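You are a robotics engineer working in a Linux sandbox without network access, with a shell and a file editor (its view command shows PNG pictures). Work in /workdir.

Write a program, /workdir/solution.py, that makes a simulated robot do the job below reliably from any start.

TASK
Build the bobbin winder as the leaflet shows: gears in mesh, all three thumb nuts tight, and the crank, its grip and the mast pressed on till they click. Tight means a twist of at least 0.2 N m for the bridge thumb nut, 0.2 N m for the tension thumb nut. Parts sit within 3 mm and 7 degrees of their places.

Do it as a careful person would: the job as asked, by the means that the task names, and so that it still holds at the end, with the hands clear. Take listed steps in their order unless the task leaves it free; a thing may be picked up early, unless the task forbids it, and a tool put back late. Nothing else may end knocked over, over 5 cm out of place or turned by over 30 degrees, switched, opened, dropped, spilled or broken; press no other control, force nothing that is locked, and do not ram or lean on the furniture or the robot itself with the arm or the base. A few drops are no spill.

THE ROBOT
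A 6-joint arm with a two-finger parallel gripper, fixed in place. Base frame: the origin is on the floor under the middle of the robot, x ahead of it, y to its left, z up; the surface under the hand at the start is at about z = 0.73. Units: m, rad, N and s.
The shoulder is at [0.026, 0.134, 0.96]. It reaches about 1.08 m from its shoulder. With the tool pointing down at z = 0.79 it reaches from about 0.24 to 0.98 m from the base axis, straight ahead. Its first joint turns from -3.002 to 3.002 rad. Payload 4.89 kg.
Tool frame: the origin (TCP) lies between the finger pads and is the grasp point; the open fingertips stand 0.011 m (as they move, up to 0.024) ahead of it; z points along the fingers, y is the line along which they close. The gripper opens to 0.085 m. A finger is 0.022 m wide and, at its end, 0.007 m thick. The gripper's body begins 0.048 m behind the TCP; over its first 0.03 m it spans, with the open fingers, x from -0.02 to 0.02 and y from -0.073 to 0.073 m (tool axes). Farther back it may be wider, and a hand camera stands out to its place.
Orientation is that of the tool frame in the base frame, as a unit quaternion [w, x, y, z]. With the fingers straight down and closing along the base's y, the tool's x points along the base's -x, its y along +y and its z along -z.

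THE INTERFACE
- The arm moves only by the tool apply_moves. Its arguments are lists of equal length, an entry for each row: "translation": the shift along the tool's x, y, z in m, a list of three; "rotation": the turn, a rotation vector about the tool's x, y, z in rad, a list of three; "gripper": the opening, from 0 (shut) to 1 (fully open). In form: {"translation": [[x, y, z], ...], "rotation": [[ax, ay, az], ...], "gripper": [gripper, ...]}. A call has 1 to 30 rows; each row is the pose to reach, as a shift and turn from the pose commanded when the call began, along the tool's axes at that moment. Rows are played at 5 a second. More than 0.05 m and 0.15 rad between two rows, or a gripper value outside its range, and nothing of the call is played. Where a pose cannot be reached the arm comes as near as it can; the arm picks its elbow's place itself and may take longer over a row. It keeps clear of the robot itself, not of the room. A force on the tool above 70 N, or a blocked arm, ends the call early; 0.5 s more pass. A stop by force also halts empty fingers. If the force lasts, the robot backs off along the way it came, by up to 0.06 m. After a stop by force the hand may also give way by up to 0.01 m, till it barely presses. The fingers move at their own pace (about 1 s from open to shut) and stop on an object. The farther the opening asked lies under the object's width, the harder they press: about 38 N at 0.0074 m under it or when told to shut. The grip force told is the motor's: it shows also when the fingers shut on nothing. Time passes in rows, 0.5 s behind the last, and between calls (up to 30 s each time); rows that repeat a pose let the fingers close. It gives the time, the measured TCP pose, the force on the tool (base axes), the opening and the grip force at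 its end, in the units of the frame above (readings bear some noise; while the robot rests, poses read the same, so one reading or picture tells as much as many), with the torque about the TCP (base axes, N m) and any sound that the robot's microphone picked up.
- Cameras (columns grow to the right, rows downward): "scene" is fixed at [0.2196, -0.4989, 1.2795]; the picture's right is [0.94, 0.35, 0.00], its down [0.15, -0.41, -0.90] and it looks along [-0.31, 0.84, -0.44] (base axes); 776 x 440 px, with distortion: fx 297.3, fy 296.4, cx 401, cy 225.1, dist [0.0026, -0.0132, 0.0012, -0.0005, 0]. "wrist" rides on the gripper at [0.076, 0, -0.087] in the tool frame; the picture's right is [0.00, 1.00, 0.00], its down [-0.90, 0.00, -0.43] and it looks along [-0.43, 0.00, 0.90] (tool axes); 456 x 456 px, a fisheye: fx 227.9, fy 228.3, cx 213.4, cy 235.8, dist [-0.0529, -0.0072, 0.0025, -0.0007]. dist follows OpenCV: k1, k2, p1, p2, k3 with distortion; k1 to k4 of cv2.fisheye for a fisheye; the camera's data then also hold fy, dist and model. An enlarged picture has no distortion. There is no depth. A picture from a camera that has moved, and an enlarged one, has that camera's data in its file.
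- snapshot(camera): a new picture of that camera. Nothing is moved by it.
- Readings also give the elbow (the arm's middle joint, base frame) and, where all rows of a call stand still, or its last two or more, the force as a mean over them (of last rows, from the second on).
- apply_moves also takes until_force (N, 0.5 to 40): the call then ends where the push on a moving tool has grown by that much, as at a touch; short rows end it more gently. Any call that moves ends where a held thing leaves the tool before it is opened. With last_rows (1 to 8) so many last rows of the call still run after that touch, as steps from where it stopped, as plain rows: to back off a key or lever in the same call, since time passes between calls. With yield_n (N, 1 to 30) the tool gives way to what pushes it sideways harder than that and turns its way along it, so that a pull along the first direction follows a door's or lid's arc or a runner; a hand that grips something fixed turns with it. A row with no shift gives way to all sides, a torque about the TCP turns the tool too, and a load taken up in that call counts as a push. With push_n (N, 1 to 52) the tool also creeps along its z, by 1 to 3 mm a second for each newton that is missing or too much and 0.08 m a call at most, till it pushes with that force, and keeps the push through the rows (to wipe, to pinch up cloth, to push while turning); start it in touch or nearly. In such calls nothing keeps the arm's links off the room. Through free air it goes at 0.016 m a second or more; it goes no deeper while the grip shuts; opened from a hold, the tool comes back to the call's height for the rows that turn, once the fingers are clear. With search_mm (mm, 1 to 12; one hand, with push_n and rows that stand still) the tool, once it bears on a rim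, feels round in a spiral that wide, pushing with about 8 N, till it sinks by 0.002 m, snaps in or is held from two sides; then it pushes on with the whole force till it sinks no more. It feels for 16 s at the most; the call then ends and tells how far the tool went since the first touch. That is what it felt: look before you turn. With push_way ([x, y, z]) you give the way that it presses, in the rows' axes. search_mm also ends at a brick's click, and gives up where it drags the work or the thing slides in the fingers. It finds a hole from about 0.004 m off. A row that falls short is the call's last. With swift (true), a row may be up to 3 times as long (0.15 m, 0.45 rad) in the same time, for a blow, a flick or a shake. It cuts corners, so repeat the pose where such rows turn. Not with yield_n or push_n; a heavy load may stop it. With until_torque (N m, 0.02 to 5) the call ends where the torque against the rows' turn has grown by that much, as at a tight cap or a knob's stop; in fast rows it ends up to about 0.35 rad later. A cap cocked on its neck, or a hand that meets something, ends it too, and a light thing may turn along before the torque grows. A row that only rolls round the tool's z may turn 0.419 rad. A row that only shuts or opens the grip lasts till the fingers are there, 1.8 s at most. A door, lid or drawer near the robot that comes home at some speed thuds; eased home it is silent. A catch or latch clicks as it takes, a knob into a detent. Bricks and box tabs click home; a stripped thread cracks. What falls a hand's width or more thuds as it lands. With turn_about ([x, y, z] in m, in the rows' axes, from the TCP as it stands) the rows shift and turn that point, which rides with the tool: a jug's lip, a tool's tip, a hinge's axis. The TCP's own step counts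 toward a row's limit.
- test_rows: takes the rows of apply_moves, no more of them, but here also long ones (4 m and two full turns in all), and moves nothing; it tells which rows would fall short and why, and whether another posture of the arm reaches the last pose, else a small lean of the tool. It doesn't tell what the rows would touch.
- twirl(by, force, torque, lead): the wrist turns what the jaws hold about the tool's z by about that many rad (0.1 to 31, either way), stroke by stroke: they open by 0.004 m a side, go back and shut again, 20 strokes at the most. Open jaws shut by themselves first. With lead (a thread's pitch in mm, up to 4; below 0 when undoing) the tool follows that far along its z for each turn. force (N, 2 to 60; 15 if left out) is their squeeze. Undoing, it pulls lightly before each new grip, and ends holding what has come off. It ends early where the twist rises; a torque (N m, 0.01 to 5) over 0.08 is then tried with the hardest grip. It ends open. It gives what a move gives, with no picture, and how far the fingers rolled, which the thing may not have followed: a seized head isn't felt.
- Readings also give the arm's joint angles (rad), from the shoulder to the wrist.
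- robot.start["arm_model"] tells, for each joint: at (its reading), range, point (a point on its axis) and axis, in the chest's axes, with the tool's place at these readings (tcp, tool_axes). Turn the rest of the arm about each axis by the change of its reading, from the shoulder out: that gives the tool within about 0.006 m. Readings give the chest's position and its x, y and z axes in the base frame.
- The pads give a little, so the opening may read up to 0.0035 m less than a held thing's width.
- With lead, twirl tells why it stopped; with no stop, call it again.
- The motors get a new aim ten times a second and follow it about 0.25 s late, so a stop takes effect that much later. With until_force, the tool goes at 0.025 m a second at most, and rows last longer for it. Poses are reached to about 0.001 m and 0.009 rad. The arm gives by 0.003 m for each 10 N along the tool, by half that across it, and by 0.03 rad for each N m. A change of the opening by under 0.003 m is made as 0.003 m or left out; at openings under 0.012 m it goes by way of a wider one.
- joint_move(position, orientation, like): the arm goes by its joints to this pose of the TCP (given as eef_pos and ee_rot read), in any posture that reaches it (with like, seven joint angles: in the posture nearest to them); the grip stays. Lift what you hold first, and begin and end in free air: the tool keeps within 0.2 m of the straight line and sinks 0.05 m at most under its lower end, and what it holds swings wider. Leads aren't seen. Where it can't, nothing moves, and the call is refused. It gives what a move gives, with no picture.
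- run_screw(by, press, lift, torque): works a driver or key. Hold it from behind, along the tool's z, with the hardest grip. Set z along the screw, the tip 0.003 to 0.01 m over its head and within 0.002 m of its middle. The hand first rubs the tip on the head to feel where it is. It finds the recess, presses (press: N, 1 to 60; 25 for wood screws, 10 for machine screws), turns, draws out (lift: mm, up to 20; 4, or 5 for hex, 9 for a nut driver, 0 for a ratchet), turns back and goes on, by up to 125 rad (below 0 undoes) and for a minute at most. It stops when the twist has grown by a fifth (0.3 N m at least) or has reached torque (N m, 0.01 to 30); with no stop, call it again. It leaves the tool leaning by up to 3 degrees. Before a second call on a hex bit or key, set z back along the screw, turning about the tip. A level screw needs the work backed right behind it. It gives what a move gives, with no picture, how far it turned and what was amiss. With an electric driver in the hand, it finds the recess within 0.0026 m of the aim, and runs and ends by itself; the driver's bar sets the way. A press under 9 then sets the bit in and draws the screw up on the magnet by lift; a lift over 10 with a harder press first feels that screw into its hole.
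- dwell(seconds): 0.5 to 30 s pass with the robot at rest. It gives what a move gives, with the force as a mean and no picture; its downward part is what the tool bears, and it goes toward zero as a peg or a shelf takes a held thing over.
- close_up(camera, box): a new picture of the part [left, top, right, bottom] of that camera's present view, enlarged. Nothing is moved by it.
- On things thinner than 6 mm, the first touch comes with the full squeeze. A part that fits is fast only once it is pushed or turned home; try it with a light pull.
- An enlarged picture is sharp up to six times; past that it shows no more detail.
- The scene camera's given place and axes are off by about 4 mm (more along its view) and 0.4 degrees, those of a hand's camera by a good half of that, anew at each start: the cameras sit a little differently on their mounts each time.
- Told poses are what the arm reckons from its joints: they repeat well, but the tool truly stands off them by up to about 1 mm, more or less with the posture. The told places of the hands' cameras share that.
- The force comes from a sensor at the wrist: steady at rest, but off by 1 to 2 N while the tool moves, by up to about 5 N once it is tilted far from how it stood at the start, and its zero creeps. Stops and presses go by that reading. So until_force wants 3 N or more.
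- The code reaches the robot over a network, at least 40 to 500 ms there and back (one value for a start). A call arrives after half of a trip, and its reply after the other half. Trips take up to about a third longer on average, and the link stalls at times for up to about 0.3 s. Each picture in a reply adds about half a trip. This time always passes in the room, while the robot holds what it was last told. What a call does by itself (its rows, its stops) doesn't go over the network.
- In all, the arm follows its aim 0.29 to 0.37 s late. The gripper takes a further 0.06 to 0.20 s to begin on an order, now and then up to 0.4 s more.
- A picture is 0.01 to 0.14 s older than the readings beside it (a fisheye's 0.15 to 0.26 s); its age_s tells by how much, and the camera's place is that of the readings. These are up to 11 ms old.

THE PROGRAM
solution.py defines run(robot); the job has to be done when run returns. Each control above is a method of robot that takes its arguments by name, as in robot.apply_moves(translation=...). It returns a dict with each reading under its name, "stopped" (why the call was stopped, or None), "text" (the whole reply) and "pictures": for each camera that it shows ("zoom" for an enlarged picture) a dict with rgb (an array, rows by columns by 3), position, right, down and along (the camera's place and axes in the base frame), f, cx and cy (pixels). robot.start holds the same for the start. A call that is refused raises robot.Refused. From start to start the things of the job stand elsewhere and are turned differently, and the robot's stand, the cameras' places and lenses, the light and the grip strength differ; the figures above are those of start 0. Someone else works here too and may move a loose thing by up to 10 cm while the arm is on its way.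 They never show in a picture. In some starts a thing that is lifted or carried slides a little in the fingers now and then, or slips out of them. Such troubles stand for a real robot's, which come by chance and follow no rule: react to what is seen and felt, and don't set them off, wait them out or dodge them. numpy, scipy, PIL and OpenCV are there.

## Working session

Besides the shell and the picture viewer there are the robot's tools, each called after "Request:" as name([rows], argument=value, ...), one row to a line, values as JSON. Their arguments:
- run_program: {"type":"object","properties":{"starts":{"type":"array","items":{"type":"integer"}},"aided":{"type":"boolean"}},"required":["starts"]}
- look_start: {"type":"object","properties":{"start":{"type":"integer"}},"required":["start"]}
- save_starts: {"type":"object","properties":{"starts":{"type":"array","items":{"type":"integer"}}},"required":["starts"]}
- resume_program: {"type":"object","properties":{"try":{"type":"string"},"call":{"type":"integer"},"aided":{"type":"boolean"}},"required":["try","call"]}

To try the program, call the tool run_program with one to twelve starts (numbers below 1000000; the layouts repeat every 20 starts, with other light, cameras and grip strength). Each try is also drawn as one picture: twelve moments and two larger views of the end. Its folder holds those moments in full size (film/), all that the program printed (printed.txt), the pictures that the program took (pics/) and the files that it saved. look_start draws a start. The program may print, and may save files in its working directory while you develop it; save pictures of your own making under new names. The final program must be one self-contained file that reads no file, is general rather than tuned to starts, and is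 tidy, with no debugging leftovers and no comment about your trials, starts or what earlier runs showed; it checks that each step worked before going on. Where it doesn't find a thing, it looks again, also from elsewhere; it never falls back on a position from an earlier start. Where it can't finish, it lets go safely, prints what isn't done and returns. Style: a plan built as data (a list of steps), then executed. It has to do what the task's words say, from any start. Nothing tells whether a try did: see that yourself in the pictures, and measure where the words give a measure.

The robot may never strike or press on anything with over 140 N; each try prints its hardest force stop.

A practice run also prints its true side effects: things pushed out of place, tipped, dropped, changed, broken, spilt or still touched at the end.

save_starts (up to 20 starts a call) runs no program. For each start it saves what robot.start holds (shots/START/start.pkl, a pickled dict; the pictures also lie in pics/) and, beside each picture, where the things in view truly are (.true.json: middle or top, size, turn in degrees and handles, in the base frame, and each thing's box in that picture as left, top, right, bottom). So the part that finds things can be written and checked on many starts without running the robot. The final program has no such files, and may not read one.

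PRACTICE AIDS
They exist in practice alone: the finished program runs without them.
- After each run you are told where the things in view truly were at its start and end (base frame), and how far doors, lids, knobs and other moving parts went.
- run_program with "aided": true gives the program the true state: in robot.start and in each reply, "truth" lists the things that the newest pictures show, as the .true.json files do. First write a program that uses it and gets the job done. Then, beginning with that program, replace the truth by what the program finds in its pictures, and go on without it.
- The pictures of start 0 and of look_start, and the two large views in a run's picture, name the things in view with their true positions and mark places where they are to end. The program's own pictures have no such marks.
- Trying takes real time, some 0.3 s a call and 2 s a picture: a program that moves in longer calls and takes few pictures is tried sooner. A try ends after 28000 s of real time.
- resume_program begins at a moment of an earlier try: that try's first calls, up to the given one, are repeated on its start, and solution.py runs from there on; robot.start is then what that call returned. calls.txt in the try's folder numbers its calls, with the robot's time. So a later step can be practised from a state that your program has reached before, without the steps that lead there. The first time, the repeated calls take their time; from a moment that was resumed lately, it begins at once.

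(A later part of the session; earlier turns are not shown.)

```bash
cd /workdir && cat dev/bench.py; cat dev/parts.py
```

```text
# ----------------------------------------------------------------------------- the bench

class Trouble(Exception):
    """A step did not work."""


SURE, FAIR, LIKELY = 0.45, 0.3, 0.15    # likeness that needs no second guess, that ends a search, that is worth a look
LEAFLET_LEAN = 0.55
BASKET_HEIGHT, BASKET_WALL = 75, 35
BENCH_TOP = Shape(blocks=[((-5, -1000, -60), (700, 1000, 0))])
HALF_LENGTH = 0.68      # of the bench; beyond its ends there may be a wall
FAR = 0.03


def white_balance(top):
    """Gains that give the trays their usual blue."""
    trays = opened(BLUE.mask(top.image), 7) > 0
    return np.array(TRAY_RGB) / np.median(top.image[trays], 0) if trays.any() else np.ones(3)


class Tray:
    def __init__(self, top, outline):
        self.pose, self.half = box_round(top, outline, TRAY_Z)
        (x, y), rim, low, high = self.half / MM, 6, (BENCH_Z - TRAY_Z) / MM, (RIM_Z - TRAY_Z) / MM
        blocks = []
        for side in (-1, 1):
            (x0, x1), (y0, y1) = sorted((side * x, side * (x + rim))), sorted((side * y, side * (y + rim)))
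            blocks += [((x0, -y - rim, low), (x1, y + rim, high)), ((-x, y0, low), (x, y1, high))]
        self.bodies = [(Shape(blocks=some), self.pose) for some in (blocks, [((-x, -y, low), (x, y, 0))])]

    def holds(self, point):
        return (np.abs(self.pose.local(point)[:2]) < self.half).all()


class Bench:
    """What stands where. Its frame lies between the trays, with x towards the leaflet."""

    def __init__(self, top):
        trays = [Tray(top, outline) for outline in patches(opened(BLUE.mask(top.image), 3))[:2]]
        if len(trays) < 2 or min(tray.half.min() for tray in trays) < 0.08:
            raise Trouble('the two trays are not in sight')
        self.trays = sorted(trays, key=lambda tray: bearing(tray.pose.p))
        right, left = (tray.pose.p for tray in self.trays)
        self.frame = upright((right + left) / 2 * (1, 1, 0) + BENCH_Z * EZ, bearing(left - right) - np.pi / 2)
        self.spread = np.linalg.norm(left - right) / 2
        self.front = self.find_front(top)
        self.base = self.find_plate(top)
        self.furniture = self.find_leaflet(top) + self.find_basket(top)
        self.loose, self.refuted, self.rests, self.mounted = [], [], [], {}

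    def zone(self, top, low, high):
        rows, columns = np.indices(top.image.shape[:2])
        places = self.frame.local(top.place(np.dstack([columns, rows]), BENCH_Z))[..., :2]
        return ((places > low) & (places < high)).all(-1)

    def find_front(self, top):
        """A frame on the bench's front edge, with x across the bench."""
        edge = Shape([segment((0, -600, 0), (0, 600, 0), 8)])
        guesses = [self.frame @ upright((-0.21, 0, 0), yaw) for yaw in np.arange(-0.08, 0.08, 0.005)]
        return max((slide_search(edge, guess, top, [guess.R[:, 0]], 0.04) for guess in guesses), key=lambda t: t[0])[1]

    def find_plate(self, top):
        """The base's rough pose; which end is which is left open."""
        mask = RED.mask(top.image) & self.zone(top, (-0.3, -self.spread), (0.3, self.spread))
        blot = blots(top, [mask], 0.15, 0.068, PLATE_Z, 1)
        if not blot:
            raise Trouble('the winder base is not in sight')
        return upright(top.place(blot[0][0], PLATE_Z), blot[0][1])

    def find_leaflet(self, top):
        mask = PAPER.mask(top.image) & self.zone(top, (0.1, -self.spread - 0.1), (0.5, self.spread))
        for outline in patches(opened(mask, 3), 1000)[:1]:
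            corners = self.frame.local(top.place(cv2.convexHull(outline)[:, 0], BENCH_Z))
            sides = [(a, b) for a, b in zip(corners, np.roll(corners, 1, 0))]
            front = min((s for s in sides if abs(s[0][1] - s[1][1]) > 0.08), key=lambda s: s[0][0] + s[1][0])
            yaw = wrap(bearing(front[1] - front[0]) + np.pi / 2, np.pi)
            along = upright(front[0], yaw).local(corners)
            ends = along[along[:, 0] < 0.02, 1]
            foot = self.frame @ upright(front[0], yaw) @ Pose((0, (ends.min() + ends.max()) / 2, 0))
            width = max(200, np.ptp(ends) / 2 / MM)
            return [(Shape(blocks=[((-3, -width, -20), (100, width, 325))]),
                     foot @ Pose(R=turn(EY * LEAFLET_LEAN)))]
        return []

    def find_basket(self, top):
        beside = self.spread + 0.1
        mask = RED.mask(top.image) & ~self.zone(top, (-9, -beside), (9, beside)) & self.zone(top, (-0.2, -9), (9, 9))
        for outline in patches(opened(mask, 5), 1000)[:1]:
            middle = self.frame.local(top.place(outline[:, 0], BENCH_Z + 0.03)) / MM
            low, high = np.percentile(middle, (3, 97), axis=0)[:, :2]
            return [(Shape(blocks=[((*(low - BASKET_WALL), 0), (*(high + BASKET_WALL), BASKET_HEIGHT))]), self.frame)]
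        return []

    def floor(self, point):
        """The height of what a loose part would lie on at this point; None where none can lie."""
        x, y, _ = self.front.local(point)
        if not (0.006 < x < 0.6 and abs(y) < self.spread + 0.3):
            return None
        if hidden([point], point + EZ, self.furniture)[0]:
            return None
        if (np.abs(self.base.local(point)[:2]) < (0.15, 0.068)).all():
            decks = [part.pose.p[2] + part.kind.blot[1] * MM for part in self.mounted.values()
                     if part.kind in (LARGE_GEAR, BRIDGE)
                     and hidden([(*point[:2], PLATE_Z)], point + EZ, [(part.kind.shape, self.base @ part.pose)])[0]]
            return PLATE_Z + max(decks, default=0)
        return TRAY_Z if any(tray.holds(point) for tray in self.trays) else BENCH_Z

    def admits(self, *tools):
        """Whether the arm reaches these poses of the tool without standing out over the ends of the bench."""
        for tool in tools:
            cloud = np.vstack([Posture(tool.p, tool.axis).balls, (*tool.at(CAMERA_MOUNT.p), 0.045)])
            if not reachable(tool) or (np.abs(self.front.local(cloud[:, :3])[:, 1]) + cloud[:, 3]).max() > HALF_LENGTH:
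                return False
        return True

    def settled(self, part, pose, eye):
        """A fitted pose of a part without a spin or a reversal that cannot show, and not sunk into the floor."""
        if part.kind.reversible and pose.axis @ (part.pose.axis + 2 * EZ) < 0:
            pose = pose @ Pose(part.kind.size[2] * MM * EZ, STRAIGHT_DOWN)
        flipped = part.pose.axis @ pose.axis < 0
        pose = Pose(pose.p, pose.R if part.kind.period or flipped else swing(part.pose.axis, pose.axis) @ part.pose.R)
        lowest = min(pose.at(part.kind.shape.hull), key=lambda point: point[2])
        ray = eye - pose.p
        return pose.shifted(ray / ray[2] * max(0, (self.floor(lowest) or BENCH_Z) - lowest[2] - MM))

    def stock(self, kind, least=0.0):
        return [part for part in self.loose if part.kind is kind and part.score >= least]

    def assembly(self, without=None):
        return [(PLATE, self.base), (POST_SET, self.base)] + [
            (part.kind.shape, self.base @ part.pose) for part in self.mounted.values() if part is not without]

    def landmarks(self):
        """The edges by which the base is followed: those of its posts, and of what cannot turn out of place on it."""
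        parts = [part for part in self.mounted.values() if part.kind is BRIDGE or not (part.kind.period or part.kind is GRIP)]
        edges = [(part.pose.at(part.kind.shape.points), part.kind.shape.tangents @ part.pose.R.T) for part in parts]
        return Shape(POST_MARKS + edges, drums=POST_SET.solids / MM)

    def has_room(self, shape, pose):
        """Whether a thing at this pose would keep out of the base and what is on it."""
        return all(min(other.distance(place.local(pose.at(shape.hull))).min(),
                       shape.distance(pose.local(place.at(other.hull))).min()) > -2.5 * MM
                   for other, place in self.assembly())

    def bodies(self, without=None):
        return ([(BENCH_TOP, self.front)] + self.furniture + self.trays[0].bodies + self.trays[1].bodies + self.rests
                + self.assembly(without) + [part.body for part in self.loose if part is not without])

    def clearances(self, cloud, without=None):
        """How far a cloud of balls (x, y, z, radius) keeps from each thing; FAR at the most."""
        gaps = []
        for shape, pose in self.bodies(without):
            local, (low, high) = pose.local(cloud[:, :3]), shape.bounds
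            near = (np.maximum(low - local, local - high).max(1) < cloud[:, 3] + FAR)
            gaps.append((shape.distance(local[near]) - cloud[near, 3]).min(initial=FAR))
        return np.array(gaps)

    def take_stock(self, tops, kit):
        """Finds the likeliest loose parts for a list of kinds; a doubtful sighting gives way to a better one."""
        known, added, wanted = [part for part in self.loose if part.score > FAIR], [], list(kit)
        seen = [(part, part.middle + EZ) for part in self.loose if part not in known]
        for part in known:
            wanted.remove(part.kind)
        screens = self.assembly() + self.furniture + [part.body for part in known]
        kinds = list(dict.fromkeys(wanted))
        for toppled in (False, True):
            seen += [(part, top.pose.p) for kind in kinds for top in tops
                     for part in sightings(kind, top, self, toppled, max(5, 14 // len(kinds)), screens)]
            left, added = list(wanted), []
            for part, eye in sorted(seen, key=lambda s: -s[0].score * s[0].radius ** 0.3):
                if (part.kind in left and part.score > LIKELY
                        and not any(part.covers(other, eye) or other.covers(part, eye) for other in known + added)
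                        and (part.score > SURE or not any(part.is_at(other) for other in self.refuted))):
                    left.remove(part.kind)
                    added.append(part)
            kinds = list(dict.fromkeys(left + [part.kind for part in added if part.score < SURE]))
            screens = screens + [part.body for part in added if part.kind not in kinds]
        self.loose = known + added

    def follow_trays(self, top):
        """Notes where a tray that is wholly in view has been pushed to, with what it holds."""
        for outline, (i, old) in product(patches(opened(BLUE.mask(top.image), 5))[:2], enumerate(self.trays)):
            new = Tray(top, outline)
            push = upright(new.pose.p, wrap(new.pose.yaw - old.pose.yaw, np.pi)) @ Pose(-old.pose.p)
            if np.abs(new.half - old.half).max() < 3 * MM and 4 * MM < apart(push @ old.pose, old.pose) < 0.2:
                self.trays[i] = new
                self.rests = [(shape, push @ pose if old.holds(pose.p) else pose) for shape, pose in self.rests]
                for part in self.loose:
                    part.pose = push @ part.pose if old.holds(part.middle) else part.pose

    def review(self, top):
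        """Forgets the loose parts that were seen well and that a top view shows to be gone."""
        for part in [part for part in self.loose if part.score > FAIR]:
            screens = self.assembly() + self.furniture + [other.body for other in self.loose if other is not part]
            hull = part.pose.at(part.kind.shape.hull)
            if top.margin(top.pixels(hull)).min() > 3 and hidden(hull, top.pose.p, screens).mean() < 0.2:
                pose = slide_search(part.kind.shape, part.pose, top, (EX, EY), 0.003)[1]
                if likeness(part.kind, pose, [top], screens) < LIKELY:
                    self.loose.remove(part)


# ----------------------------------------------------------------------------- the kit

BENCH_Z, TRAY_Z, RIM_Z, PLATE_Z = 0.730, 0.737, 0.741, 0.746

BLUE = Colour((195, 240), (0.18, 1), (0.2, 1))
RED = Colour((-40, 14), (0.1, 1), (0.1, 1))
PAPER = Colour(saturation=(0, 0.13), brightness=(0.55, 1))
TRAY_RGB = (94, 120, 163)
PALE = Colour(saturation=(0, 0.22), brightness=(0.18, 1))
STEEL = Colour(saturation=(0, 0.28))
IVORY = Colour(saturation=(0, 0.27), brightness=(0.55, 1))
BLACK = Either(Colour(saturation=(0, 0.2), brightness=(0, 0.52)), Colour((190, 280), (0, 0.42), (0, 0.52)))
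GREEN = Colour((105, 146), (0.22, 1))
BRASS = Colour((28, 80), (0.42, 1))
GLARE = Colour(saturation=(0, 0.45), brightness=(0.66, 1))
YELLOW = Colour((40, 64), (0.36, 1), (0.45, 1))
ORANGE = Colour((5, 32), (0.62, 1), (0.4, 1))
BROWN = Colour((4, 34), (0.12, 0.8), (0.1, 0.6))


@dataclass(frozen=True, eq=False)
class Kind:
    """What a part looks like and how it is held; its frame stands in the middle of its foot (mm)."""
    name: str
    shape: Shape
    colour: Colour
    skin: list          # lines on its surface that show the colour
    blot: tuple         # the patch of colour seen from above: x and z of its middle, half length, half width
    size: tuple         # half length, half width and height
    hold: tuple         # x and z of the grasp, how far the fingertips pass it, and the width there
    period: float = 0   # the turn after which it looks the same; 0 if it is round
    rests: Shape = None     # what it lies on in its tray
    mark: Shape = None  # a detail that tells apart the turns which its outline leaves open
    repeat: float = 0   # the step between those turns
    crown: float = 0    # the height of the face on which it is pressed home
    headstand: bool = False     # whether it may come to stand on its head, and looks different then
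    reversible: bool = False    # whether its two ends are alike
    falls: tuple = ()   # for an oblong part, the turns (about its x, then its y) with which it may lean or lie

    @property
    def outline_period(self):
        return self.repeat or self.period


def thumb_nut(name, colour):
    shape = Shape([circle(13, 4.3), circle(12.7, 14), circle(3.15, 14), circle(2.9, 0), circle(7.8, 0)],
                  turned((7.8, 0), (7.8, 2.7)) + turned((13, 4.3), (13, 13.5)),
                  turned((7.8, 2.7), (13, 4.3)) + turned((12.7, 13), (12.7, 14)))
    return Kind(name, shape, colour, [circle(8, 14), circle(13, 9), circle(5.5, 0)], (0, 14, 13, 13), (13, 13, 14),
                (0, 10, 4, 26), headstand=True)


REST = 8
PEG = Shape(drums=turned((7, -REST), (7, 0)))
SQUARE = Shape(rectangle(-5.25, 5.25, 5.25, 49, 0.7), drums=turned((9.2, 28), (9.2, 40)),
               blocks=[((-5.25, -5.25, 38), (5.25, 5.25, 49))], rounding=0.4)
LARGE_GEAR = Kind(
    'large gear',
    Shape(teeth(36, 10) + [circle(10.3, 10), circle(9.2, 40)], turned((10.3, 10), (10.3, 27), (9.2, 28.5), (9.2, 40)),
          turned((38, 0), (38, 10)) + turned((6.5, 40), (6.5, 50))),
    IVORY, [circle(25, 10)], (0, 10, 36, 36), (38, 38, 50), (0, 20, 7, 20.6), np.pi / 2,
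    mark=SQUARE, repeat=np.pi / 18)
MIDDLE_GEAR = Kind(
    'middle gear',
    Shape(teeth(18, 10) + [circle(6.6, 22), circle(3.2, 22), circle(3.2, 0)], turned((7.5, 10), (7.5, 20.7)),
          turned((20, 0), (20, 10)) + turned((7.5, 20.7), (6.6, 22))),
    GREEN, [circle(12, 10), circle(5, 22), circle(12, 0), circle(7.5, 16)], (0, 10, 17, 17), (20, 20, 22), (0, 16.5, 4, 15), np.pi / 9,
    headstand=True)
SPINDLE_GEAR = Kind(
    'spindle gear',
    Shape(teeth(12, 10) + [circle(5.7, 21.5), circle(1.9, 37)],
          turned((7, 10), (7, 17)) + turned((2.7, 21.5), (2.7, 36)),
          turned((14, 0), (14, 10)) + turned((7, 17), (5.7, 19), (5.7, 21.5))),
    BRASS, [circle(8.3, 10), circle(7, 14), circle(7, 0)], (0, 10, 11, 11), (14, 14, 37), (0, 14.5, 3, 14), np.pi / 6)
SPACER = Kind(
    'spacer', Shape([circle(7.4, 14), circle(4.1, 14), circle(8, 0.5)], drums=turned((8, 0), (8, 13.5), (7.6, 14))),
    PALE, [circle(5.5, 14)], (0, 14, 8, 8), (8, 8, 14), (0, 9, 5, 16), reversible=True)
BRIDGE_HOLES = ((-87, 3.5), (-53, 8), (-23, 8), (31, 11.1), (87, 3.5))
BRIDGE = Kind(
    'bridge',
    Shape(rectangle(-99, 99, 17, 6, 4) + [circle(r, 6, (x, 0)) for x, r in BRIDGE_HOLES],
          blocks=[((-99, -17, 0), (99, 17, 6))]),
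    PALE, rectangle(-95, 95, 14, 6, 6), (0, 6, 99, 17), (99, 17, 6), (0, 3, 4, 34), 2 * np.pi,
    rests=Shape(blocks=[((x - 6, -13, -REST), (x + 6, 13, 0)) for x in (-67, 67)]),
    mark=Shape([circle(r, 6, (x, 0)) for x, r in BRIDGE_HOLES[1:4]]), repeat=np.pi,
    falls=(*product([0], (-0.2, -0.1, 0.1, 0.2)), (-0.5, 0), (0.5, 0)))
BLACK_NUT = thumb_nut('black thumb nut', BLACK)
BRASS_NUT = thumb_nut('brass thumb nut', Either(BRASS, GLARE))
THROW = 37.3
CRANK_PIN = [circle(2.3, 27.2, (THROW, 0), 40)], turned((3.45, 14), (3.45, 26), centre=(THROW, 0))
CRANK = Kind(
    'crank', Shape(CRANK_PIN[0] + rectangle(-5.6, 5.6, 5.6, 0), CRANK_PIN[1],
                   blocks=[((-11.5, -11.9, 0), (47.4, 11.9, 14))], rounding=1.2),
    BLACK, rectangle(-8, 28, 7, 14, 3) + rectangle(-11.5, 47.4, 11.9, 7, 8) + rectangle(10, 40, 7, 0, 6),
    (17.95, 14, 29.5, 12), (29.5, 12, 27), (4, 9, 5, 24), 2 * np.pi,
    mark=Shape(*CRANK_PIN), repeat=np.pi, crown=14,
    falls=(*product((-2.3, -1.57, -1.1, -0.6, 0.6, 1.1, 1.57, 2.3), [0]), (np.pi, -0.26), (0, 0.3), (0, -0.3)))
GRIP = Kind(
    'crank grip',
    Shape([circle(9, 0), circle(7, 27.7, count=24), circle(3.7, 0)],
          turned((9, 0), (11, 16), (10.3, 23.7), (7, 27.7))),
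    BROWN, [circle(9.7, 6), circle(11, 16), circle(8.6, 25.7), circle(4, 27.7)],
    (0, 16, 11, 11), (11, 11, 28), (0, 17, 6, 22), crown=28)
FELT = Kind(
    'felt', Shape([circle(13, 0.6), circle(12.9, 3.8), circle(3.5, 4, count=12)], drums=turned((13, 0), (13, 4))),
    GREEN, [circle(8, 4)], (0, 4, 13, 13), (13, 13, 4), (0, 2.5, 3, 26), rests=PEG, reversible=True)
DISC = Kind(
    'tension disc',
    Shape([circle(14, 3.6), circle(3.5, 2, count=12)], drums=turned((14, 0), (14, 2))),
    STEEL, [circle(9, 3)], (0, 4, 14, 14), (14, 14, 4), (0, 2.5, 3, 28), rests=PEG)
SPRING = Kind(
    'spring', Shape([circle(6.8, 14.3), circle(5.7, 15), circle(3.5, 15), circle(6.8, 1), circle(3.5, 0)],
                    turned((6.7, 0), (6.7, 14.3))),
    STEEL, [circle(4.6, 15), circle(6.3, 14.8)], (0, 12, 7, 7), (7, 7, 15), (0, 9, 5, 13.6), reversible=True)
HOLDER = Kind(
    'cone holder',
    Shape([circle(27, 0), circle(27, 4), circle(16, 4), circle(12, 32), circle(4.4, 32)],
          turned((27, 0), (27, 4), (16, 4), (12, 32))),
    YELLOW, [circle(22, 4), circle(8, 32)], (0, 4, 27, 27), (27, 27, 32), (0, 22, 6, 28))
CONE = Kind(
    'thread cone',
    Shape([circle(23.9, 5), circle(17.2, 71.5), circle(11.3, 78), circle(6.4, 78)],
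          turned((23, 0), (23.9, 5), (17.2, 71.5), (11.4, 71.5), (11.4, 78))),
    ORANGE, [circle(14.5, 71.5), circle(19.4, 50), circle(21.9, 25)], (0, 45, 21, 21), (24, 24, 78), (0, 58, 8, 39))
BOBBIN = Kind(
    'bobbin', Shape([circle(10.3, 11.5), circle(3.1, 11.5), circle(10.3, 0.5), circle(3.1, 0)], turned((3.7, 1), (3.7, 10.5)),
                    turned((10.3, 0), (10.3, 1)) + turned((10.3, 10.5), (10.3, 11.5))),
    PALE, [circle(7, 11.5), circle(3.7, 4), circle(3.7, 7.5)], (0, 11.5, 10, 10), (10.3, 10.3, 11.5), (0, 6, 4.5, 20.5),
    reversible=True)
MAST = Kind(
    'thread mast',
    Shape([circle(8.3, 0), circle(8.4, 28.7), circle(6, 122), circle(6, 111)],
          turned((8.3, 0), (8.4, 28.7)) + turned((2, 30), (2, 111)),
          turned((8.4, 28.7), (7, 30)) + turned((6, 111), (6, 113), (3.5, 116.5), (6, 120), (6, 122))),
    PALE, [circle(3, 122)], (0, 120, 6, 6), (8.3, 8.3, 122), (0, 116.5, 8, 12), crown=122)

POSTS = {  # x, y, height, radius and the radius of the flat tip
    'right stud': (126, 0, 37, 3, 2), 'large': (70, 0, 26, 3, 1.8), 'middle': (16, 0, 20, 3, 1.8),
    'spindle': (-14, 0, 17, 3, 1.8), 'left stud': (-48, 0, 37, 3, 2), 'mast': (-54, 50, 16, 3.4, 2.3),
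    'cone': (-114, 32, 28, 4.1, 2.9), 'tension': (-102, -40, 54, 3, 2)}
POST_BODIES = ([(x, y, radius, 0, radius, height - 0.5) for x, y, height, radius, _ in POSTS.values()]
               + turned((10, 0), (10, 10), centre=POSTS['tension'][:2]))
POST_MARKS = ([circle(tip, height, (x, y), 36) for x, y, height, _, tip in POSTS.values()]
              + [circle(7.7, 0.5, POSTS[name][:2]) for name in ('large', 'middle', 'spindle')])
POST_SET = Shape(POST_MARKS, drums=[(*body[:5], body[5] - 0.8) for body in POST_BODIES])
PLATE = Shape(blocks=[((-152, -68.5, -16), (148.5, 68.5, -0.5))])
BASE = Shape(POST_MARKS, drums=POST_BODIES, blocks=[((-152.2, -68.5, -16), (148.4, 68.5, 0))], rounding=3)
```

```bash
cd /workdir && cat dev/lg.sh; cat dev/fitlib.py; cat dev/resume.sh; cat dev/debug.py; V=1 dev/lg.sh 035_start88 '== left spacer' | head -70
```

```text
#!/bin/bash
# dev/lg.sh run [from-regex] [width] : compact log (V=1 shows the fits)
grep -v "^    [A-Za-z~^]\|^  File" /workdir/runs/$1*/log.txt | sed -n "/${2:-.}/,\$p" | { [ -n "$V" ] && cat || grep -v " sup \["; } | sed 's/  */ /g; s/\[ /[/g; s/ \]/]/g; s/until_force=8 yield_n=2/feel/; s/stopped in row [0-9]*: //; s/|stopped: the twist.*//; s/the twist at the wrist rose to the torque asked for/TWIST/; s/by=31 force=15 torque=0.3 lead=1.0//' | cut -c1-${3:-210}
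"""offline access to fits.pkl"""
import runpy, pickle, glob, numpy as np, cv2, sys, subprocess
src = ''.join(open(f'/workdir/dev/{n}.py').read() for n in 'vision parts find bench arm build'.split())
exec(compile(src, 'sol', 'exec'), globals())
np.set_printoptions(precision=2, suppress=True, linewidth=200)
def mkview(im, lens, p, R):
    v = View.__new__(View); v.image = im.astype(np.float32); v.lens = lens; v.pose = Pose(p, R); v.size = np.array(im.shape[1::-1]); return v
def mkshape(n):
    if isinstance(n, str):
        g = globals()[n]; return getattr(g, 'shape', g)
    return Shape(blocks=n)
def fits(run, want=lambda d: True, most=9999):
    out = []
    with open(glob.glob(f'/workdir/runs/{run}*/fits.pkl')[0], 'rb') as f:
        while True:
            try: d = pickle.load(f)
            except EOFError: return out
            if len(out) >= most: return out
            if not want(d): continue
            d['views'] = [mkview(*v) for v in d['views']]
            d['name'] = d['shape']; d['shape'] = mkshape(d['shape'])
            d['screens'] = [(mkshape(n), Pose(p, R)) for n, p, R in d['screens']]
            d['start'], d['out'] = Pose(*d['start']), Pose(*d['out'])
            out.append(d)
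def draw(view, bodies, screens=(), k=2):
    im = cv2.resize(view.image.clip(0, 255).astype('u1'), None, fx=k, fy=k, interpolation=cv2.INTER_CUBIC)
    for shape, pose in bodies:
        for q in Trace(view, shape, pose, screens).pixels:
            cv2.circle(im, (int((q[0] + .5) * k), int((q[1] + .5) * k)), 1, (255, 0, 255), -1)
    return im[..., ::-1]
def mont(ims, n, path='/workdir/tmp/a.png', width=1700):
    h, w = ims[0].shape[:2]; ims = [cv2.resize(i, (w, h)) for i in ims]
    while len(ims) % n: ims.append(ims[0] * 0)
    m = np.vstack([np.hstack(ims[i:i + n]) for i in range(0, len(ims), n)])
    f = min(1, width / m.shape[1], 1500 / m.shape[0]); cv2.imwrite(path, cv2.resize(m, None, fx=f, fy=f, interpolation=cv2.INTER_AREA))
def tune(make, params, cases, slack=(2,2,0.01,0.01,0.01,50), span=1.2, rounds=2, only=None):
    """cases: [pose, views, screens]; coordinate search on sharp support"""
    slack = np.array(slack) * MM
    def score(params, keep=False):
        shape = make(**params); tot = []
        for c in cases:
            p = refine(shape, c[0], c[1], slack, c[2], reaches=(1.0, 0.5) if keep else (0.5,))
            if keep: c[0] = p
            tot.append(support(shape, p, c[1], c[2], within=0.15 * MM))
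        return tot
    print('start', np.array(score(params, True)))
    for r in range(rounds):
        for k in only or params:
            ds = np.linspace(-span, span, 7) / (1 + 2 * r)
            ss = [np.mean(score({**params, k: params[k] + d})) for d in ds]
            params[k] = round(params[k] + ds[int(np.argmax(ss))], 2)
        print(params, np.array(score(params, True)))
    return params
import io, json
def state(run, n):
    u = pickle.Unpickler(open(glob.glob(f'/workdir/runs/{run}*/state_{n}.pkl')[0], 'rb'))
    u.persistent_load = lambda n: None if n == 'robot' else PLAN[n[1]] if isinstance(n, tuple) else globals()[n]
    b = u.load()
    for s, _ in b.bench.bodies(): s.__dict__.setdefault('rounding', 0)
    return b
def load(f):
    pic = json.load(open(f[:-3] + 'json')); pic['rgb'] = cv2.imread(f)[..., ::-1]; return pic
def pic(run, n): return load(glob.glob(f'/workdir/runs/{run}*/pics/{n:03d}_*.png')[0])
def bodyname(b, i):
    s, p = b.bench.bodies()[i]
    for n, v in globals().items():
        if n.isupper() and (v is s or getattr(v, 'shape', None) is s): return n
    return f'body{i}'
def replies(run):
    out = {}
    with open(glob.glob(f'/workdir/runs/{run}*/replies.pkl')[0], 'rb') as f:
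        while True:
            try: n, name, k, r = pickle.load(f); out[n] = (name, k, r)
            except EOFError: return out
def rpose(r):
    w, x, y, z = r['ee_rot']; return Pose(r['eef_pos'], Rotation.from_quat([x, y, z, w]).as_matrix())
def overview(run):
    f = [f for f in sorted(glob.glob(f'/workdir/runs/{run}*/pics/*wrist.png')) if '000_' not in f][0]; p = load(f); yaw = np.pi/4
    mk = lambda bal: TopView([View(p, told_pose(p), bal)], heading(yaw) * 0.636 + TRAY_Z * EZ, 0.7, 0.0025, yaw - np.pi / 2)
    return mk(white_balance(mk(np.ones(3))))
def scans(run, b):
    R = replies(run); out = []; n = 1
    while n + 8 in R:
        if all(R[n+i][0] == 'close_up' for i in range(9)):
            vs = [View(p, told_pose(p) @ b.arm.mount_error, b.arm.balance) for p in (pic(run, n+i) for i in range(9))]
            c = vs[4].pose; L = vs[4].lens; ray = c.R @ np.r_[(vs[4].size/2 - (L['cx'], L['cy'])) / L['f'], 1]; centre = c.p + ray * (PLATE_Z - c.p[2]) / ray[2]
            out.append((n, TopView(vs, centre, 0.24, 0.08/150, bearing(-(c @ CAMERA_MOUNT.inverse()).R[:, 0])))); n += 8
        n += 1
    return out
import functools
@functools.lru_cache(None)
def _zooms(run):
    R = replies(run); return dict(zip([n for n in R if R[n][0] == 'close_up'], sorted(glob.glob(f'/workdir/runs/{run}*/pics/*_zoom.png'), key=lambda f: int(f.split('/')[-1].split('_')[0]))))
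def pic(run, n): return load(_zooms(run)[n])
def stock_tops(run, b):
    """top views rebuilt from the stock overlays: (call, file, top)"""
    R = replies(run); out = []; n = 1
    fs = sorted(glob.glob(f'/workdir/runs/{run}*/o*_stock.png'), key=lambda f: int(f.split('/')[-1][1:].split('_')[0]))
    while n + 8 in R:
        if all(R[n+i][0] == 'close_up' for i in range(9)):
            out.append((n, fs[len(out)], [R[n+i][2]['pictures']['zoom'] for i in range(9)])); n += 8
        n += 1
    def top(f, ps):
        vs = [View(dict(p, rgb=np.zeros((456, 456, 3), 'u1')), told_pose(p) @ b.arm.mount_error) for p in ps]
        c = vs[4].pose; L = vs[4].lens; ray = c.R @ np.r_[(vs[4].size/2 - (L['cx'], L['cy'])) / L['f'], 1]; centre = c.p + ray * (PLATE_Z - c.p[2]) / ray[2]
        t = TopView(vs, centre, 0.24, 0.08/150, bearing(-(c @ CAMERA_MOUNT.inverse()).R[:, 0]))
        im = cv2.imread(f); m = ((im == (255, 0, 255)).all(2)).astype('u1')
        t.image = cv2.inpaint(im, m, 2, cv2.INPAINT_TELEA)[..., ::-1].astype(np.float32); return t
    return [(n, f, partial(top, f, ps)) for n, f, ps in out]
#!/bin/bash
# dev/resume.sh RUN CALL [count] [extra file] : solution.py that resumes from that state
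cd /workdir; dev/build.sh debug.py $4
python3 - <<P >> solution.py
import base64, glob
print('_RESUME = ($2, %r)' % base64.b64encode(open(glob.glob('runs/$1*/state_$2.pkl')[0], 'rb').read()).decode())
print('_COUNT = ${3:-99}')
P


# ============================================================================= development aids (not in the final program)
import os, sys, traceback, time, pickle
np.set_printoptions(precision=2, suppress=True, linewidth=200)
_S = dict(n=0, tag='survey', truth=[], b=None)
def log(*a):
    _S['f'].write(' '.join(str(x) for x in a) + '\n'); _S['f'].flush()
_print = print
def print(*a): log('SAID', *a); _S['said'] = _S.get('said', 0) + 1; _S['said'] < 5 and _print(*a)
def _p(pose): return f'{pose.p/MM} yaw {np.degrees(pose.yaw):.1f} tilt {np.degrees(pose.tilt):.1f}'
def _overlay(name, view, bodies, screens=()):
    im = cv2.resize(view.image.clip(0, 255).astype('u1'), None, fx=1, fy=1)
    for shape, pose in bodies:
        for q in Trace(view, shape, pose, screens).pixels: im[int(q[1] + .5), int(q[0] + .5)] = (255, 0, 255)
    _S['n'] += 1
    fn = f"o{_S['n']:03d}_{_S['tag'].replace(' ', '_')}_{name}.png"
    cv2.imwrite(fn, im[..., ::-1]); return fn[:4]
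def _name(shape):
    for n, v in globals().items():
        if n.isupper() and (v is shape or getattr(v, 'shape', None) is shape): return n
    return shape.blocks / MM
_refine = refine
def refine(shape, pose, views, slack, screens=(), *a, **k):
    out = _refine(shape, pose, views, slack, screens, *a, **k)
    who = sys._getframe(1).f_code.co_name
    if who not in ('sightings', 'calibrate', 'find_base'):
        fns = [_overlay(who, v, [(shape, out)], screens) for v in views]
        ax = k.get('axes', np.eye(3))
        with open('fits.pkl', 'ab') as f:
            pickle.dump(dict(who=who, tag=_S['tag'], fn=fns[0], shape=_name(shape), start=(pose.p, pose.R), out=(out.p, out.R), axes=ax, slack=slack,
                             views=[(v.image.clip(0, 255).round().astype('u1'), v.lens, v.pose.p, v.pose.R) for v in views],
                             screens=[(_name(sh), w.p, w.R) for sh, w in screens]), f)
        log(f'  {who} {fns[0]} d', (out.p - pose.p) @ ax / MM, 'rot', np.degrees(turn_vector(out.R @ pose.R.T) @ ax),
            'sup', [round(support(shape, out, [v], screens), 2) for v in views], f'z {out.p[2]/MM:.1f}')
    return out
def _wrap(cls, name, after=None, before=None):
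    f = getattr(cls, name)
    def g(self, *a, **k):
        if before: before(self, *a, **k)
        r = f(self, *a, **k)
        if after: after(self, r, *a, **k)
        return r
    setattr(cls, name, g)
import io, base64
def _globals(): return {id(v): n for n, v in globals().items() if isinstance(v, (type, Kind, Shape)) and not n.startswith('_') and getattr(v, '__module__', None) == Pose.__module__}
def _freeze(o):
    names = _globals(); f = io.BytesIO(); p = pickle.Pickler(f)
    p.persistent_id = lambda v: 'robot' if isinstance(v, _Spy) else ('step', PLAN.index(v)) if isinstance(v, Step) and v in PLAN else names.get(id(v))
    p.dump(o); return f.getvalue()
def _thaw(data, robot):
    u = pickle.Unpickler(io.BytesIO(data))
    u.persistent_load = lambda n: robot if n == 'robot' else PLAN[n[1]] if isinstance(n, tuple) else globals()[n]
    return u.load()
def _bare(r): return {k: ({c: {a: b for a, b in p.items() if a != 'rgb'} for c, p in v.items()} if k == 'pictures' else v) for k, v in r.items()}
def _snap(self, step):
    self.__dict__.pop('survey', None)
    self.arm.reply = _bare(self.arm.reply)
    open(f'state_{self.arm.robot.n}.pkl', 'wb').write(_freeze(self))
def _tag(self, step, *a): _snap(self, step); _S['tag'] = step.name; log(f'== {step.name} #{self.arm.robot.n} t={self.arm.reply["clock"]} real {time.time()-_S["t0"]:.0f}')
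_wrap(Builder, 'mount', before=_tag)
_wrap(Builder, 'calibrate', lambda s, r: log('mount', s.arm.mount_error.p / MM, turn_vector(s.arm.mount_error.R) * 1e3, 'base', _p(s.bench.base)))
_wrap(Builder, 'find_base', lambda s, r: log('rough base', _p(s.bench.base)))
_wrap(Builder, 'insert', lambda s, r, step, a: log(f'  left {r/MM:.2f} side', ((s.arm.pose @ s.held.pose).p - s.seat(step).p)[:2] / MM))
_wrap(Builder, 'height', lambda s, r, step, h: log('  height NONE' if r is None else f'  height {r/MM:.2f} yaw {np.degrees(s.bench.mounted[step.name].pose.yaw):.1f}'))
_wrap(Builder, 'measure', lambda s, r, part, *a: log(f'  measured {r} {_p(part.pose)} sc {part.score:.2f}'))
_wrap(Builder, 'sight_host', lambda s, r, step: log(f'  host {_p(s.bench.mounted[step.host].pose)}'))
_wrap(Builder, 'sight_held', lambda s, r, **k: log(f'  held', s.held.pose.p / MM, f'tilt {180-np.degrees(s.held.pose.tilt):.1f} yaw {np.degrees(s.held.pose.yaw):.1f} sc {s.held.score:.2f}'))
_wrap(Builder, 'choose_grasp', lambda s, g, part, step: log(f'  NO GRASP {_p(part.pose)}') if g is None else log(f'  grasp {_p(part.pose)} sc {part.score:.2f} cost {g.cost:.2f} gap {g.gap/MM:.0f} pitch {180-np.degrees(g.hold.tilt):.0f} roll {wrist_roll(part.pose @ g.hold.inverse()):.2f}', g.hold.p / MM))
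_wrap(Builder, 'locate', lambda s, r, part: r or log(f'  NOT LOCATED {_p(part.pose)}'))
_wrap(Builder, 'drag', lambda s, r, part: log(f'  DRAGGED {_p(part.pose)}'))
_wrap(Builder, 'set_down', before=lambda s, *a: log('  set down'))
def _stock(b, r, tops, wanted):
    for t in tops: _overlay('stock', t, [p.body for p in b.loose])
    log(f'stock [{len(b.loose)}/{len(wanted)}]', '; '.join(f'{p.kind.name} {p.score:.2f}' + (f'^{np.degrees(p.pose.tilt):.0f}' if p.pose.tilt > 0.1 else '') for p in b.loose if p.score < 0.45 or p.pose.tilt > 0.1))
_wrap(Bench, 'take_stock', _stock)
_wrap(Bench, 'follow_trays', lambda b, r, top: log('  trays', *[f'{t.pose.p[:2]/MM} {np.degrees(t.pose.yaw):.1f}' for t in b.trays]))
class _Spy:
    def __init__(s, robot): s.r = robot; s.start = robot.start; s.Refused = robot.Refused; s.n = 0
    def __getattr__(s, name):
        def call(**k):
            r = getattr(s.r, name)(**k); s.n += 1
            with open('replies.pkl', 'ab') as f: pickle.dump((s.n, name, k, _bare(r)), f)
            if name not in ('close_up', 'snapshot'):
                extra = [l for l in r['text'].split('\n') if l.split(':')[0] not in ('clock', 'eef_pos', 'ee_rot', 'ft_force', 'ft_torque', 'finger_gap', 'grasp_force', 'joint angles', 'elbow', 'chest position', 'chest axes', 'mean force') and l.strip() and 'joints allow' not in l and not l.startswith('stopped in row')]
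                opts = {a: b for a, b in k.items() if a not in ('translation', 'rotation', 'gripper')}
                still = 'translation' in k and np.abs(k['translation']).max() < 1e-4
                if extra or (opts and opts != {'until_force': 6}) or r['stopped'] or still or np.abs(r['ft_force']).max() > 4:
                    log(f'    #{s.n}', name.replace('apply_moves', ''), ' '.join(f'{a}={b}' for a, b in opts.items()), f"t {r['clock']} z {r['eef_pos'][2]/MM:.1f} gap {r['finger_gap']/MM:.1f} gf {r['grasp_force']} F", np.array(r['ft_force']), 'Tz', r['ft_torque'][2], 'STOP:' if r['stopped'] else '', (r['stopped'] or '').replace('the force on the tool changed by as much as was asked', 'touch').split('; the commanded')[0], '|'.join(extra))
            return r
        return call
_run = run
def run(robot):
    _S['f'] = open('log.txt', 'w'); _S['t0'] = time.time()
    try:
        spy = _Spy(robot)
        if '_RESUME' in globals():
            b = _thaw(base64.b64decode(_RESUME[1]), spy); spy.n = _RESUME[0]; b.arm.__dict__.setdefault('clicked', False); b.arm.__dict__.setdefault('holds', 0.0)
            if '_experiment' in globals(): _experiment(b)
            else: b.survey = lambda: None; w = b.wanted; b.survey = lambda: setattr(b, 'wanted', w); b.execute([s for s in PLAN if s.name not in b.bench.mounted][:globals().get('_COUNT', 99)])
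        else:
            _run(spy)
    except Exception:
        log(traceback.format_exc()); print(traceback.format_exc()[-120:])
    log('end', f'real {time.time()-_S["t0"]:.0f}')
== left spacer #89 t=194.9 real 330
 locate o044 d [0.19 -0.18 -0.] rot [0. 0. -0.] sup [0.44] z 737.0
 grasp [752.74 174.66 741.23] yaw -2.4 tilt 5.2 sc 0.59 cost 0.40 gap 26 pitch 0 roll -0.39 [0. 0. 27.92]
 measure o045 d [0.88 0.11 0.66] rot [-0.39 -5.1 -0.04] sup [0.58, 0.59] z 736.5
 measure o047 d [0.68 0.21 0.] rot [0. -0. 0.01] sup [0.39, 0.66] z 737.0
 measure o049 d [-0.14 0.03 0.] rot [-0. -0. -0.] sup [0.38, 0.67] z 737.0
 measured True [753.43 174.89 737.] yaw -2.4 tilt 0.0 sc 0.66
 grasp [753.43 174.89 737.] yaw -2.4 tilt 0.0 sc 0.66 cost 0.48 gap 26 pitch 0 roll -0.32 [0. 0. 27.92]
 measure o051 d [0.66 -0.67 -1.37] rot [-3.91 -1.06 -1.73] sup [0.49, 0.51] z 736.2
 measure o053 d [0.09 -0.38 0.] rot [0. -0. -0.] sup [0.61, 0.69] z 737.0
 measure o055 d [-0.57 0.3 0.] rot [0. -0. 0.] sup [0.6, 0.68] z 737.0
 measured True [753.53 174.51 737.] yaw -2.4 tilt 0.0 sc 0.74
 #97 t 214.1 z 765.0 gap 14.7 gf 37.8 F [-0.8 0.5 0.9] Tz -0.01 
 fit o057 d [0.09 -0.22 -0.] rot [0. -0. -0.] sup [0.93] z 737.0
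 held [0.2 0.02 28.24] tilt 0.1 yaw 167.6 sc 0.93
 fit_base o058 d [0.35 0.43 0.] rot [0. -0. 0.] sup [0.25] z 746.0
 fit_base o059 d [0.59 0.23 0.] rot [0. -0. 0.] sup [0.28] z 746.0
 fit o060 d [-0.05 -0.01 -0.] rot [-0. -0.01 -0.] sup [0.79] z 790.7
 held [0.14 -0. 28.34] tilt 0.1 yaw 167.6 sc 0.79
 #103 feel t 229.8 z 776.3 gap 14.7 gf 37.4 F [-0.2 0.1 0.8] Tz 0.01 
 #104 feel t 231.5 z 774.1 gap 14.7 gf 38.0 F [-2.1 -0.8 7.9] Tz 0.02 
 left -0.24 side [-0.13 0.73]
 #105 t 233.8 z 774.0 gap 25.9 gf 0.1 F [-0.2 -0.2 0.6] Tz 0.01 
 sight_mounted o061 d [-0.1 0.05 0.2] rot [-0.09 -0.17 -0.] sup [0.62] z 746.9
 sight_mounted o062 d [-0.1 0.05 -1.44] rot [-0.08 -0.17 0.] sup [0.62] z 747.0
 height 0.95 yaw -165.0
== right spacer #107 t=235.8 real 375
 locate o063 d [1.2 1.35 -0.27] rot [1.1 2.64 -1.31] sup [0.08] z 737.5
 grasp [870.67 374.71 738.05] yaw 34.2 tilt 93.0 sc 0.56 cost 9.81 gap 26 pitch 84 roll -1.34 [-8.95 -0. 25.86]
 measure o064 d [-0.22 -0.83 -0.34] rot [-3.6 -3.1 -1.63] sup [0.0, 0.07] z 742.4
 measure o066 d [-0.9 0.96 -1.14] rot [4.59 1.5 2.66] sup [0.0, 0.16] z 753.9
 measure o068 d [-0.22 0.09 -0.09] rot [-0.81 1.53 1.28] sup [0.0, 0.16] z 732.9
 measure o070 d [0.14 0.18 0.57] rot [-1.99 0.96 2.71] sup [0.0, 0.14] z 749.8
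 measure o072 d [0.27 0.06 0.61] rot [-2.16 -1.21 -1.28] sup [0.0, 0.19] z 743.3
 measure o074 d [0.05 0.01 0.02] rot [0.94 -1.47 -2.41] sup [0.0, 0.15] z 750.2
 measured False [866.58 377.86 753.89] yaw 10.2 tilt 96.8 sc 0.13
 locate o076 d [0.04 -0.1 -0.3] rot [-1.07 0.01 0.1] sup [0.08] z 753.6
 grasp [876.24 414.39 736.82] yaw 46.5 tilt 86.5 sc 0.13 cost 10.34 gap 26 pitch 84 roll -1.03 [-3.95 -0. 25.86]
 #115 t 274.1 z 789.8 gap 26.9 gf 0.0 F [-1.9 -1. 4.4] Tz -0.01 
 measure o077 d [1. 1.27 -0.32] rot [-0.04 -0.06 0.14] sup [0.44, 0.08] z 748.0
 measure o079 d [-1.06 -1.18 -0.95] rot [0.73 0.62 0.62] sup [0.56, 0.05] z 742.9
 measure o081 d [2.27 -0.61 -2.41] rot [-0.43 -3.58 3.] sup [0.34, 0.41] z 759.6
 measure o083 d [1.89 -2.75 -1.18] rot [-4.99 6.78 -1.15] sup [0.11, 0.14] z 751.6
 measure o085 d [1.07 0.28 4.06] rot [5.46 -10.15 4.86] sup [0.39, 0.24] z 747.3
 measure o087 d [0.46 1.53 1.29] rot [0.74 0.49 3.99] sup [0.62, 0.13] z 755.1
 measured False [876.79 413.21 748.03] yaw 46.7 tilt 86.6 sc 0.12
 trays [764.74 206.83] 41.5 [336.69 625.34] 45.2
stock [15/15] crank 0.54^10; black thumb nut 0.55^28; crank grip 0.37^49; spacer 0.66^87
 locate o090 d [0.35 -0.46 0.07] rot [-2.73 -2.9 -0.36] sup [0.17] z 738.3
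 NO GRASP [952.59 531.79 737.73] yaw 46.0 tilt 89.7
 measure o091 d [0.03 -0.38 0.42] rot [-0.06 -0.06 0.23] sup [0.36, 0.02] z 727.2
 measure o093 d [0.61 -0.41 0.5] rot [-7.7 -7.92 -1.04] sup [0.3, 0.02] z 732.0
 measure o095 d [-0.02 -0.39 0.3] rot [-2.98 -2.98 -2.01] sup [0.32, 0.03] z 736.9
 measure o097 d [-0.44 0.11 -0.08] rot [4.45 0.47 1.02] sup [0.25, 0.02] z 751.4
 measure o099 d [-0.57 0.14 0.34] rot [0.18 -0.99 1.06] sup [0.1, 0.16] z 746.2
 measure o101 d [-1. -0.4 1.32] rot [1.99 1.12 1.69] sup [0.36, 0.02] z 747.4
 measured False [951.67 532.18 747.44] yaw -6.3 tilt 80.5 sc 0.10
 locate o103 d [0.03 -0.1 -0.19] rot [-1.16 0.06 0.13] sup [0.04] z 747.2
 NO GRASP [991.59 511.01 737.74] yaw -49.9 tilt 89.3
 measure o104 d [0.61 0.3 -0.43] rot [0.89 -1.05 0.21] sup [0.32, 0.01] z 748.3
 measure o106 d [0.4 -0.62 -0.02] rot [0.23 -0.22 -2.31] sup [0.33, 0.01] z 747.1
 measure o108 d [0.23 0.35 -0.74] rot [-3.02 3.44 0.81] sup [0.33, 0.01] z 748.3
 measure o110 d [0.23 -0.19 -0.38] rot [-0.96 4.3 0.67] sup [0.26, 0.01] z 725.9
 measure o112 d [0.12 -0.04 -0.09] rot [0.86 -0.18 -0.55] sup [0.19, 0.01] z 750.7
 measure o114 d [0.14 -0.32 0.33] rot [-0.4 1.21 0.08] sup [0.37, 0.01] z 748.1
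 measured False [987.06 510.16 748.26] yaw -48.7 tilt 90.6 sc 0.11
 trays [764.74 206.83] 41.5 [336.69 625.34] 45.2
stock [15/15] crank 0.54^10; black thumb nut 0.55^28; crank grip 0.37^49; spacer 0.72^77
 locate o117 d [-0.07 -0.45 2.93] rot [-0.15 -3.34 2.64] sup [0.25] z 741.2
 NO GRASP [907.67 452.37 737.42] yaw -47.7 tilt 89.3
```

```bash
cd /workdir && V=1 dev/lg.sh 035_start88 | grep -n "stock\|^==\|trays\|rough\|mount " | head -30; V=1 dev/lg.sh 035_start88 '== right spacer' | sed -n 38,60p; cat dev/ov.py; python3 dev/ov.py 035_start88 63 76 89 90 103 116 117
```

```text
1:rough base [540.27 368.08 746.] yaw -116.9 tilt 0.0
2:mount [-1.28 0.58 -2.49] [-3.11 0.29 0.6] base [541.01 366.76 746.] yaw -117.4 tilt 0.0
4:stock [19/19] crank 0.54^10; black thumb nut 0.55^28; spacer 0.56^83; crank grip 0.37^49
5:== spindle gear #44 t=63.6 real 168
25:== large gear #59 t=126.5 real 237
45:== middle gear #74 t=162.5 real 292
66:== left spacer #89 t=194.9 real 330
92:== right spacer #107 t=235.8 real 375
112: trays [764.74 206.83] 41.5 [336.69 625.34] 45.2
113:stock [15/15] crank 0.54^10; black thumb nut 0.55^28; crank grip 0.37^49; spacer 0.66^87
132: trays [764.74 206.83] 41.5 [336.69 625.34] 45.2
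133:stock [15/15] crank 0.54^10; black thumb nut 0.55^28; crank grip 0.37^49; spacer 0.72^77
 measure o112 d [0.12 -0.04 -0.09] rot [0.86 -0.18 -0.55] sup [0.19, 0.01] z 750.7
 measure o114 d [0.14 -0.32 0.33] rot [-0.4 1.21 0.08] sup [0.37, 0.01] z 748.1
 measured False [987.06 510.16 748.26] yaw -48.7 tilt 90.6 sc 0.11
 trays [764.74 206.83] 41.5 [336.69 625.34] 45.2
stock [15/15] crank 0.54^10; black thumb nut 0.55^28; crank grip 0.37^49; spacer 0.72^77
 locate o117 d [-0.07 -0.45 2.93] rot [-0.15 -3.34 2.64] sup [0.25] z 741.2
 NO GRASP [907.67 452.37 737.42] yaw -47.7 tilt 89.3
 measure o118 d [-1.09 0.69 2.28] rot [0.51 -0.58 0.09] sup [0.33, 0.25] z 742.1
 measure o120 d [0.11 0.24 -0.42] rot [1.2 -1.12 -0.84] sup [0.49, 0.44] z 752.6
 measure o122 d [0.65 0.07 -1.25] rot [2.7 -2.58 -0.44] sup [0.43, 0.45] z 751.8
 measure o124 d [1.3 -0.11 -3.7] rot [1.33 -0.85 -3.82] sup [0.52, 0.44] z 752.8
 measure o126 d [0.4 -0.24 -1.09] rot [-0.54 0.22 0.65] sup [0.43, 0.57] z 751.9
 measure o128 d [-1.65 1.86 -0.19] rot [1.45 -1.55 2.29] sup [0.31, 0.3] z 753.2
 measured True [907.29 450.68 751.78] yaw -41.7 tilt 86.3 sc 0.42
 grasp [907.29 450.68 751.78] yaw -41.7 tilt 86.3 sc 0.42 cost 14.07 gap 21 pitch 120 roll -2.76 [-7.79 -0. 14.42]
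 #153 t 373.3 z 903.4 gap 21.1 gf 0.2 F [-0.3 -0.2 -0.2] Tz 0.0 out of reach, approached as far as the arm can: row 4 (row 4: joint 3 at its end (1 is at the shoulder); short by 0.01 m and 0.07 rad)
SAID right spacer: the arm fell short of a pose
 #154 t 374.7 z 918.4 gap 21.1 gf 0.0 F [-0.2 0.2 0.] Tz -0.01 out of reach, approached as far as the arm can: row 2 (row 2: joint 3 at its end (1 is at the shoulder); short by 0.016 m and 0.0 rad)
SAID right spacer: the arm fell short of a pose
 #155 t 376.3 z 932.5 gap 21.1 gf 0.0 F [-0.1 0.6 0.3] Tz -0.01 out of reach, approached as far as the arm can: row 2 (row 2: joint 3 at its end (1 is at the shoulder); short by 0.016 m and 0.0 rad)
SAID right spacer: the arm fell short of a pose
 #156 t 377.7 z 946.9 gap 21.1 gf 0.1 F [-0.4 0. 0.] Tz -0.02 out of reach, approached as far as the arm can: row 2 (row 2: joint 3 at its end (1 is at the shoulder); short by 0.016 m and 0.0 rad)
SAID right spacer: the arm fell short of a pose
"""dev/ov.py RUN n n n ... : montage of overlay pictures"""
exec(open('/workdir/dev/fitlib.py').read())
fs = [glob.glob(f'/workdir/runs/{sys.argv[1]}*/o{int(n):03d}_*.png')[0] for n in sys.argv[2:]]
mont([cv2.resize(cv2.imread(f), (456, 456)) for f in fs], min(4, len(fs)))
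```

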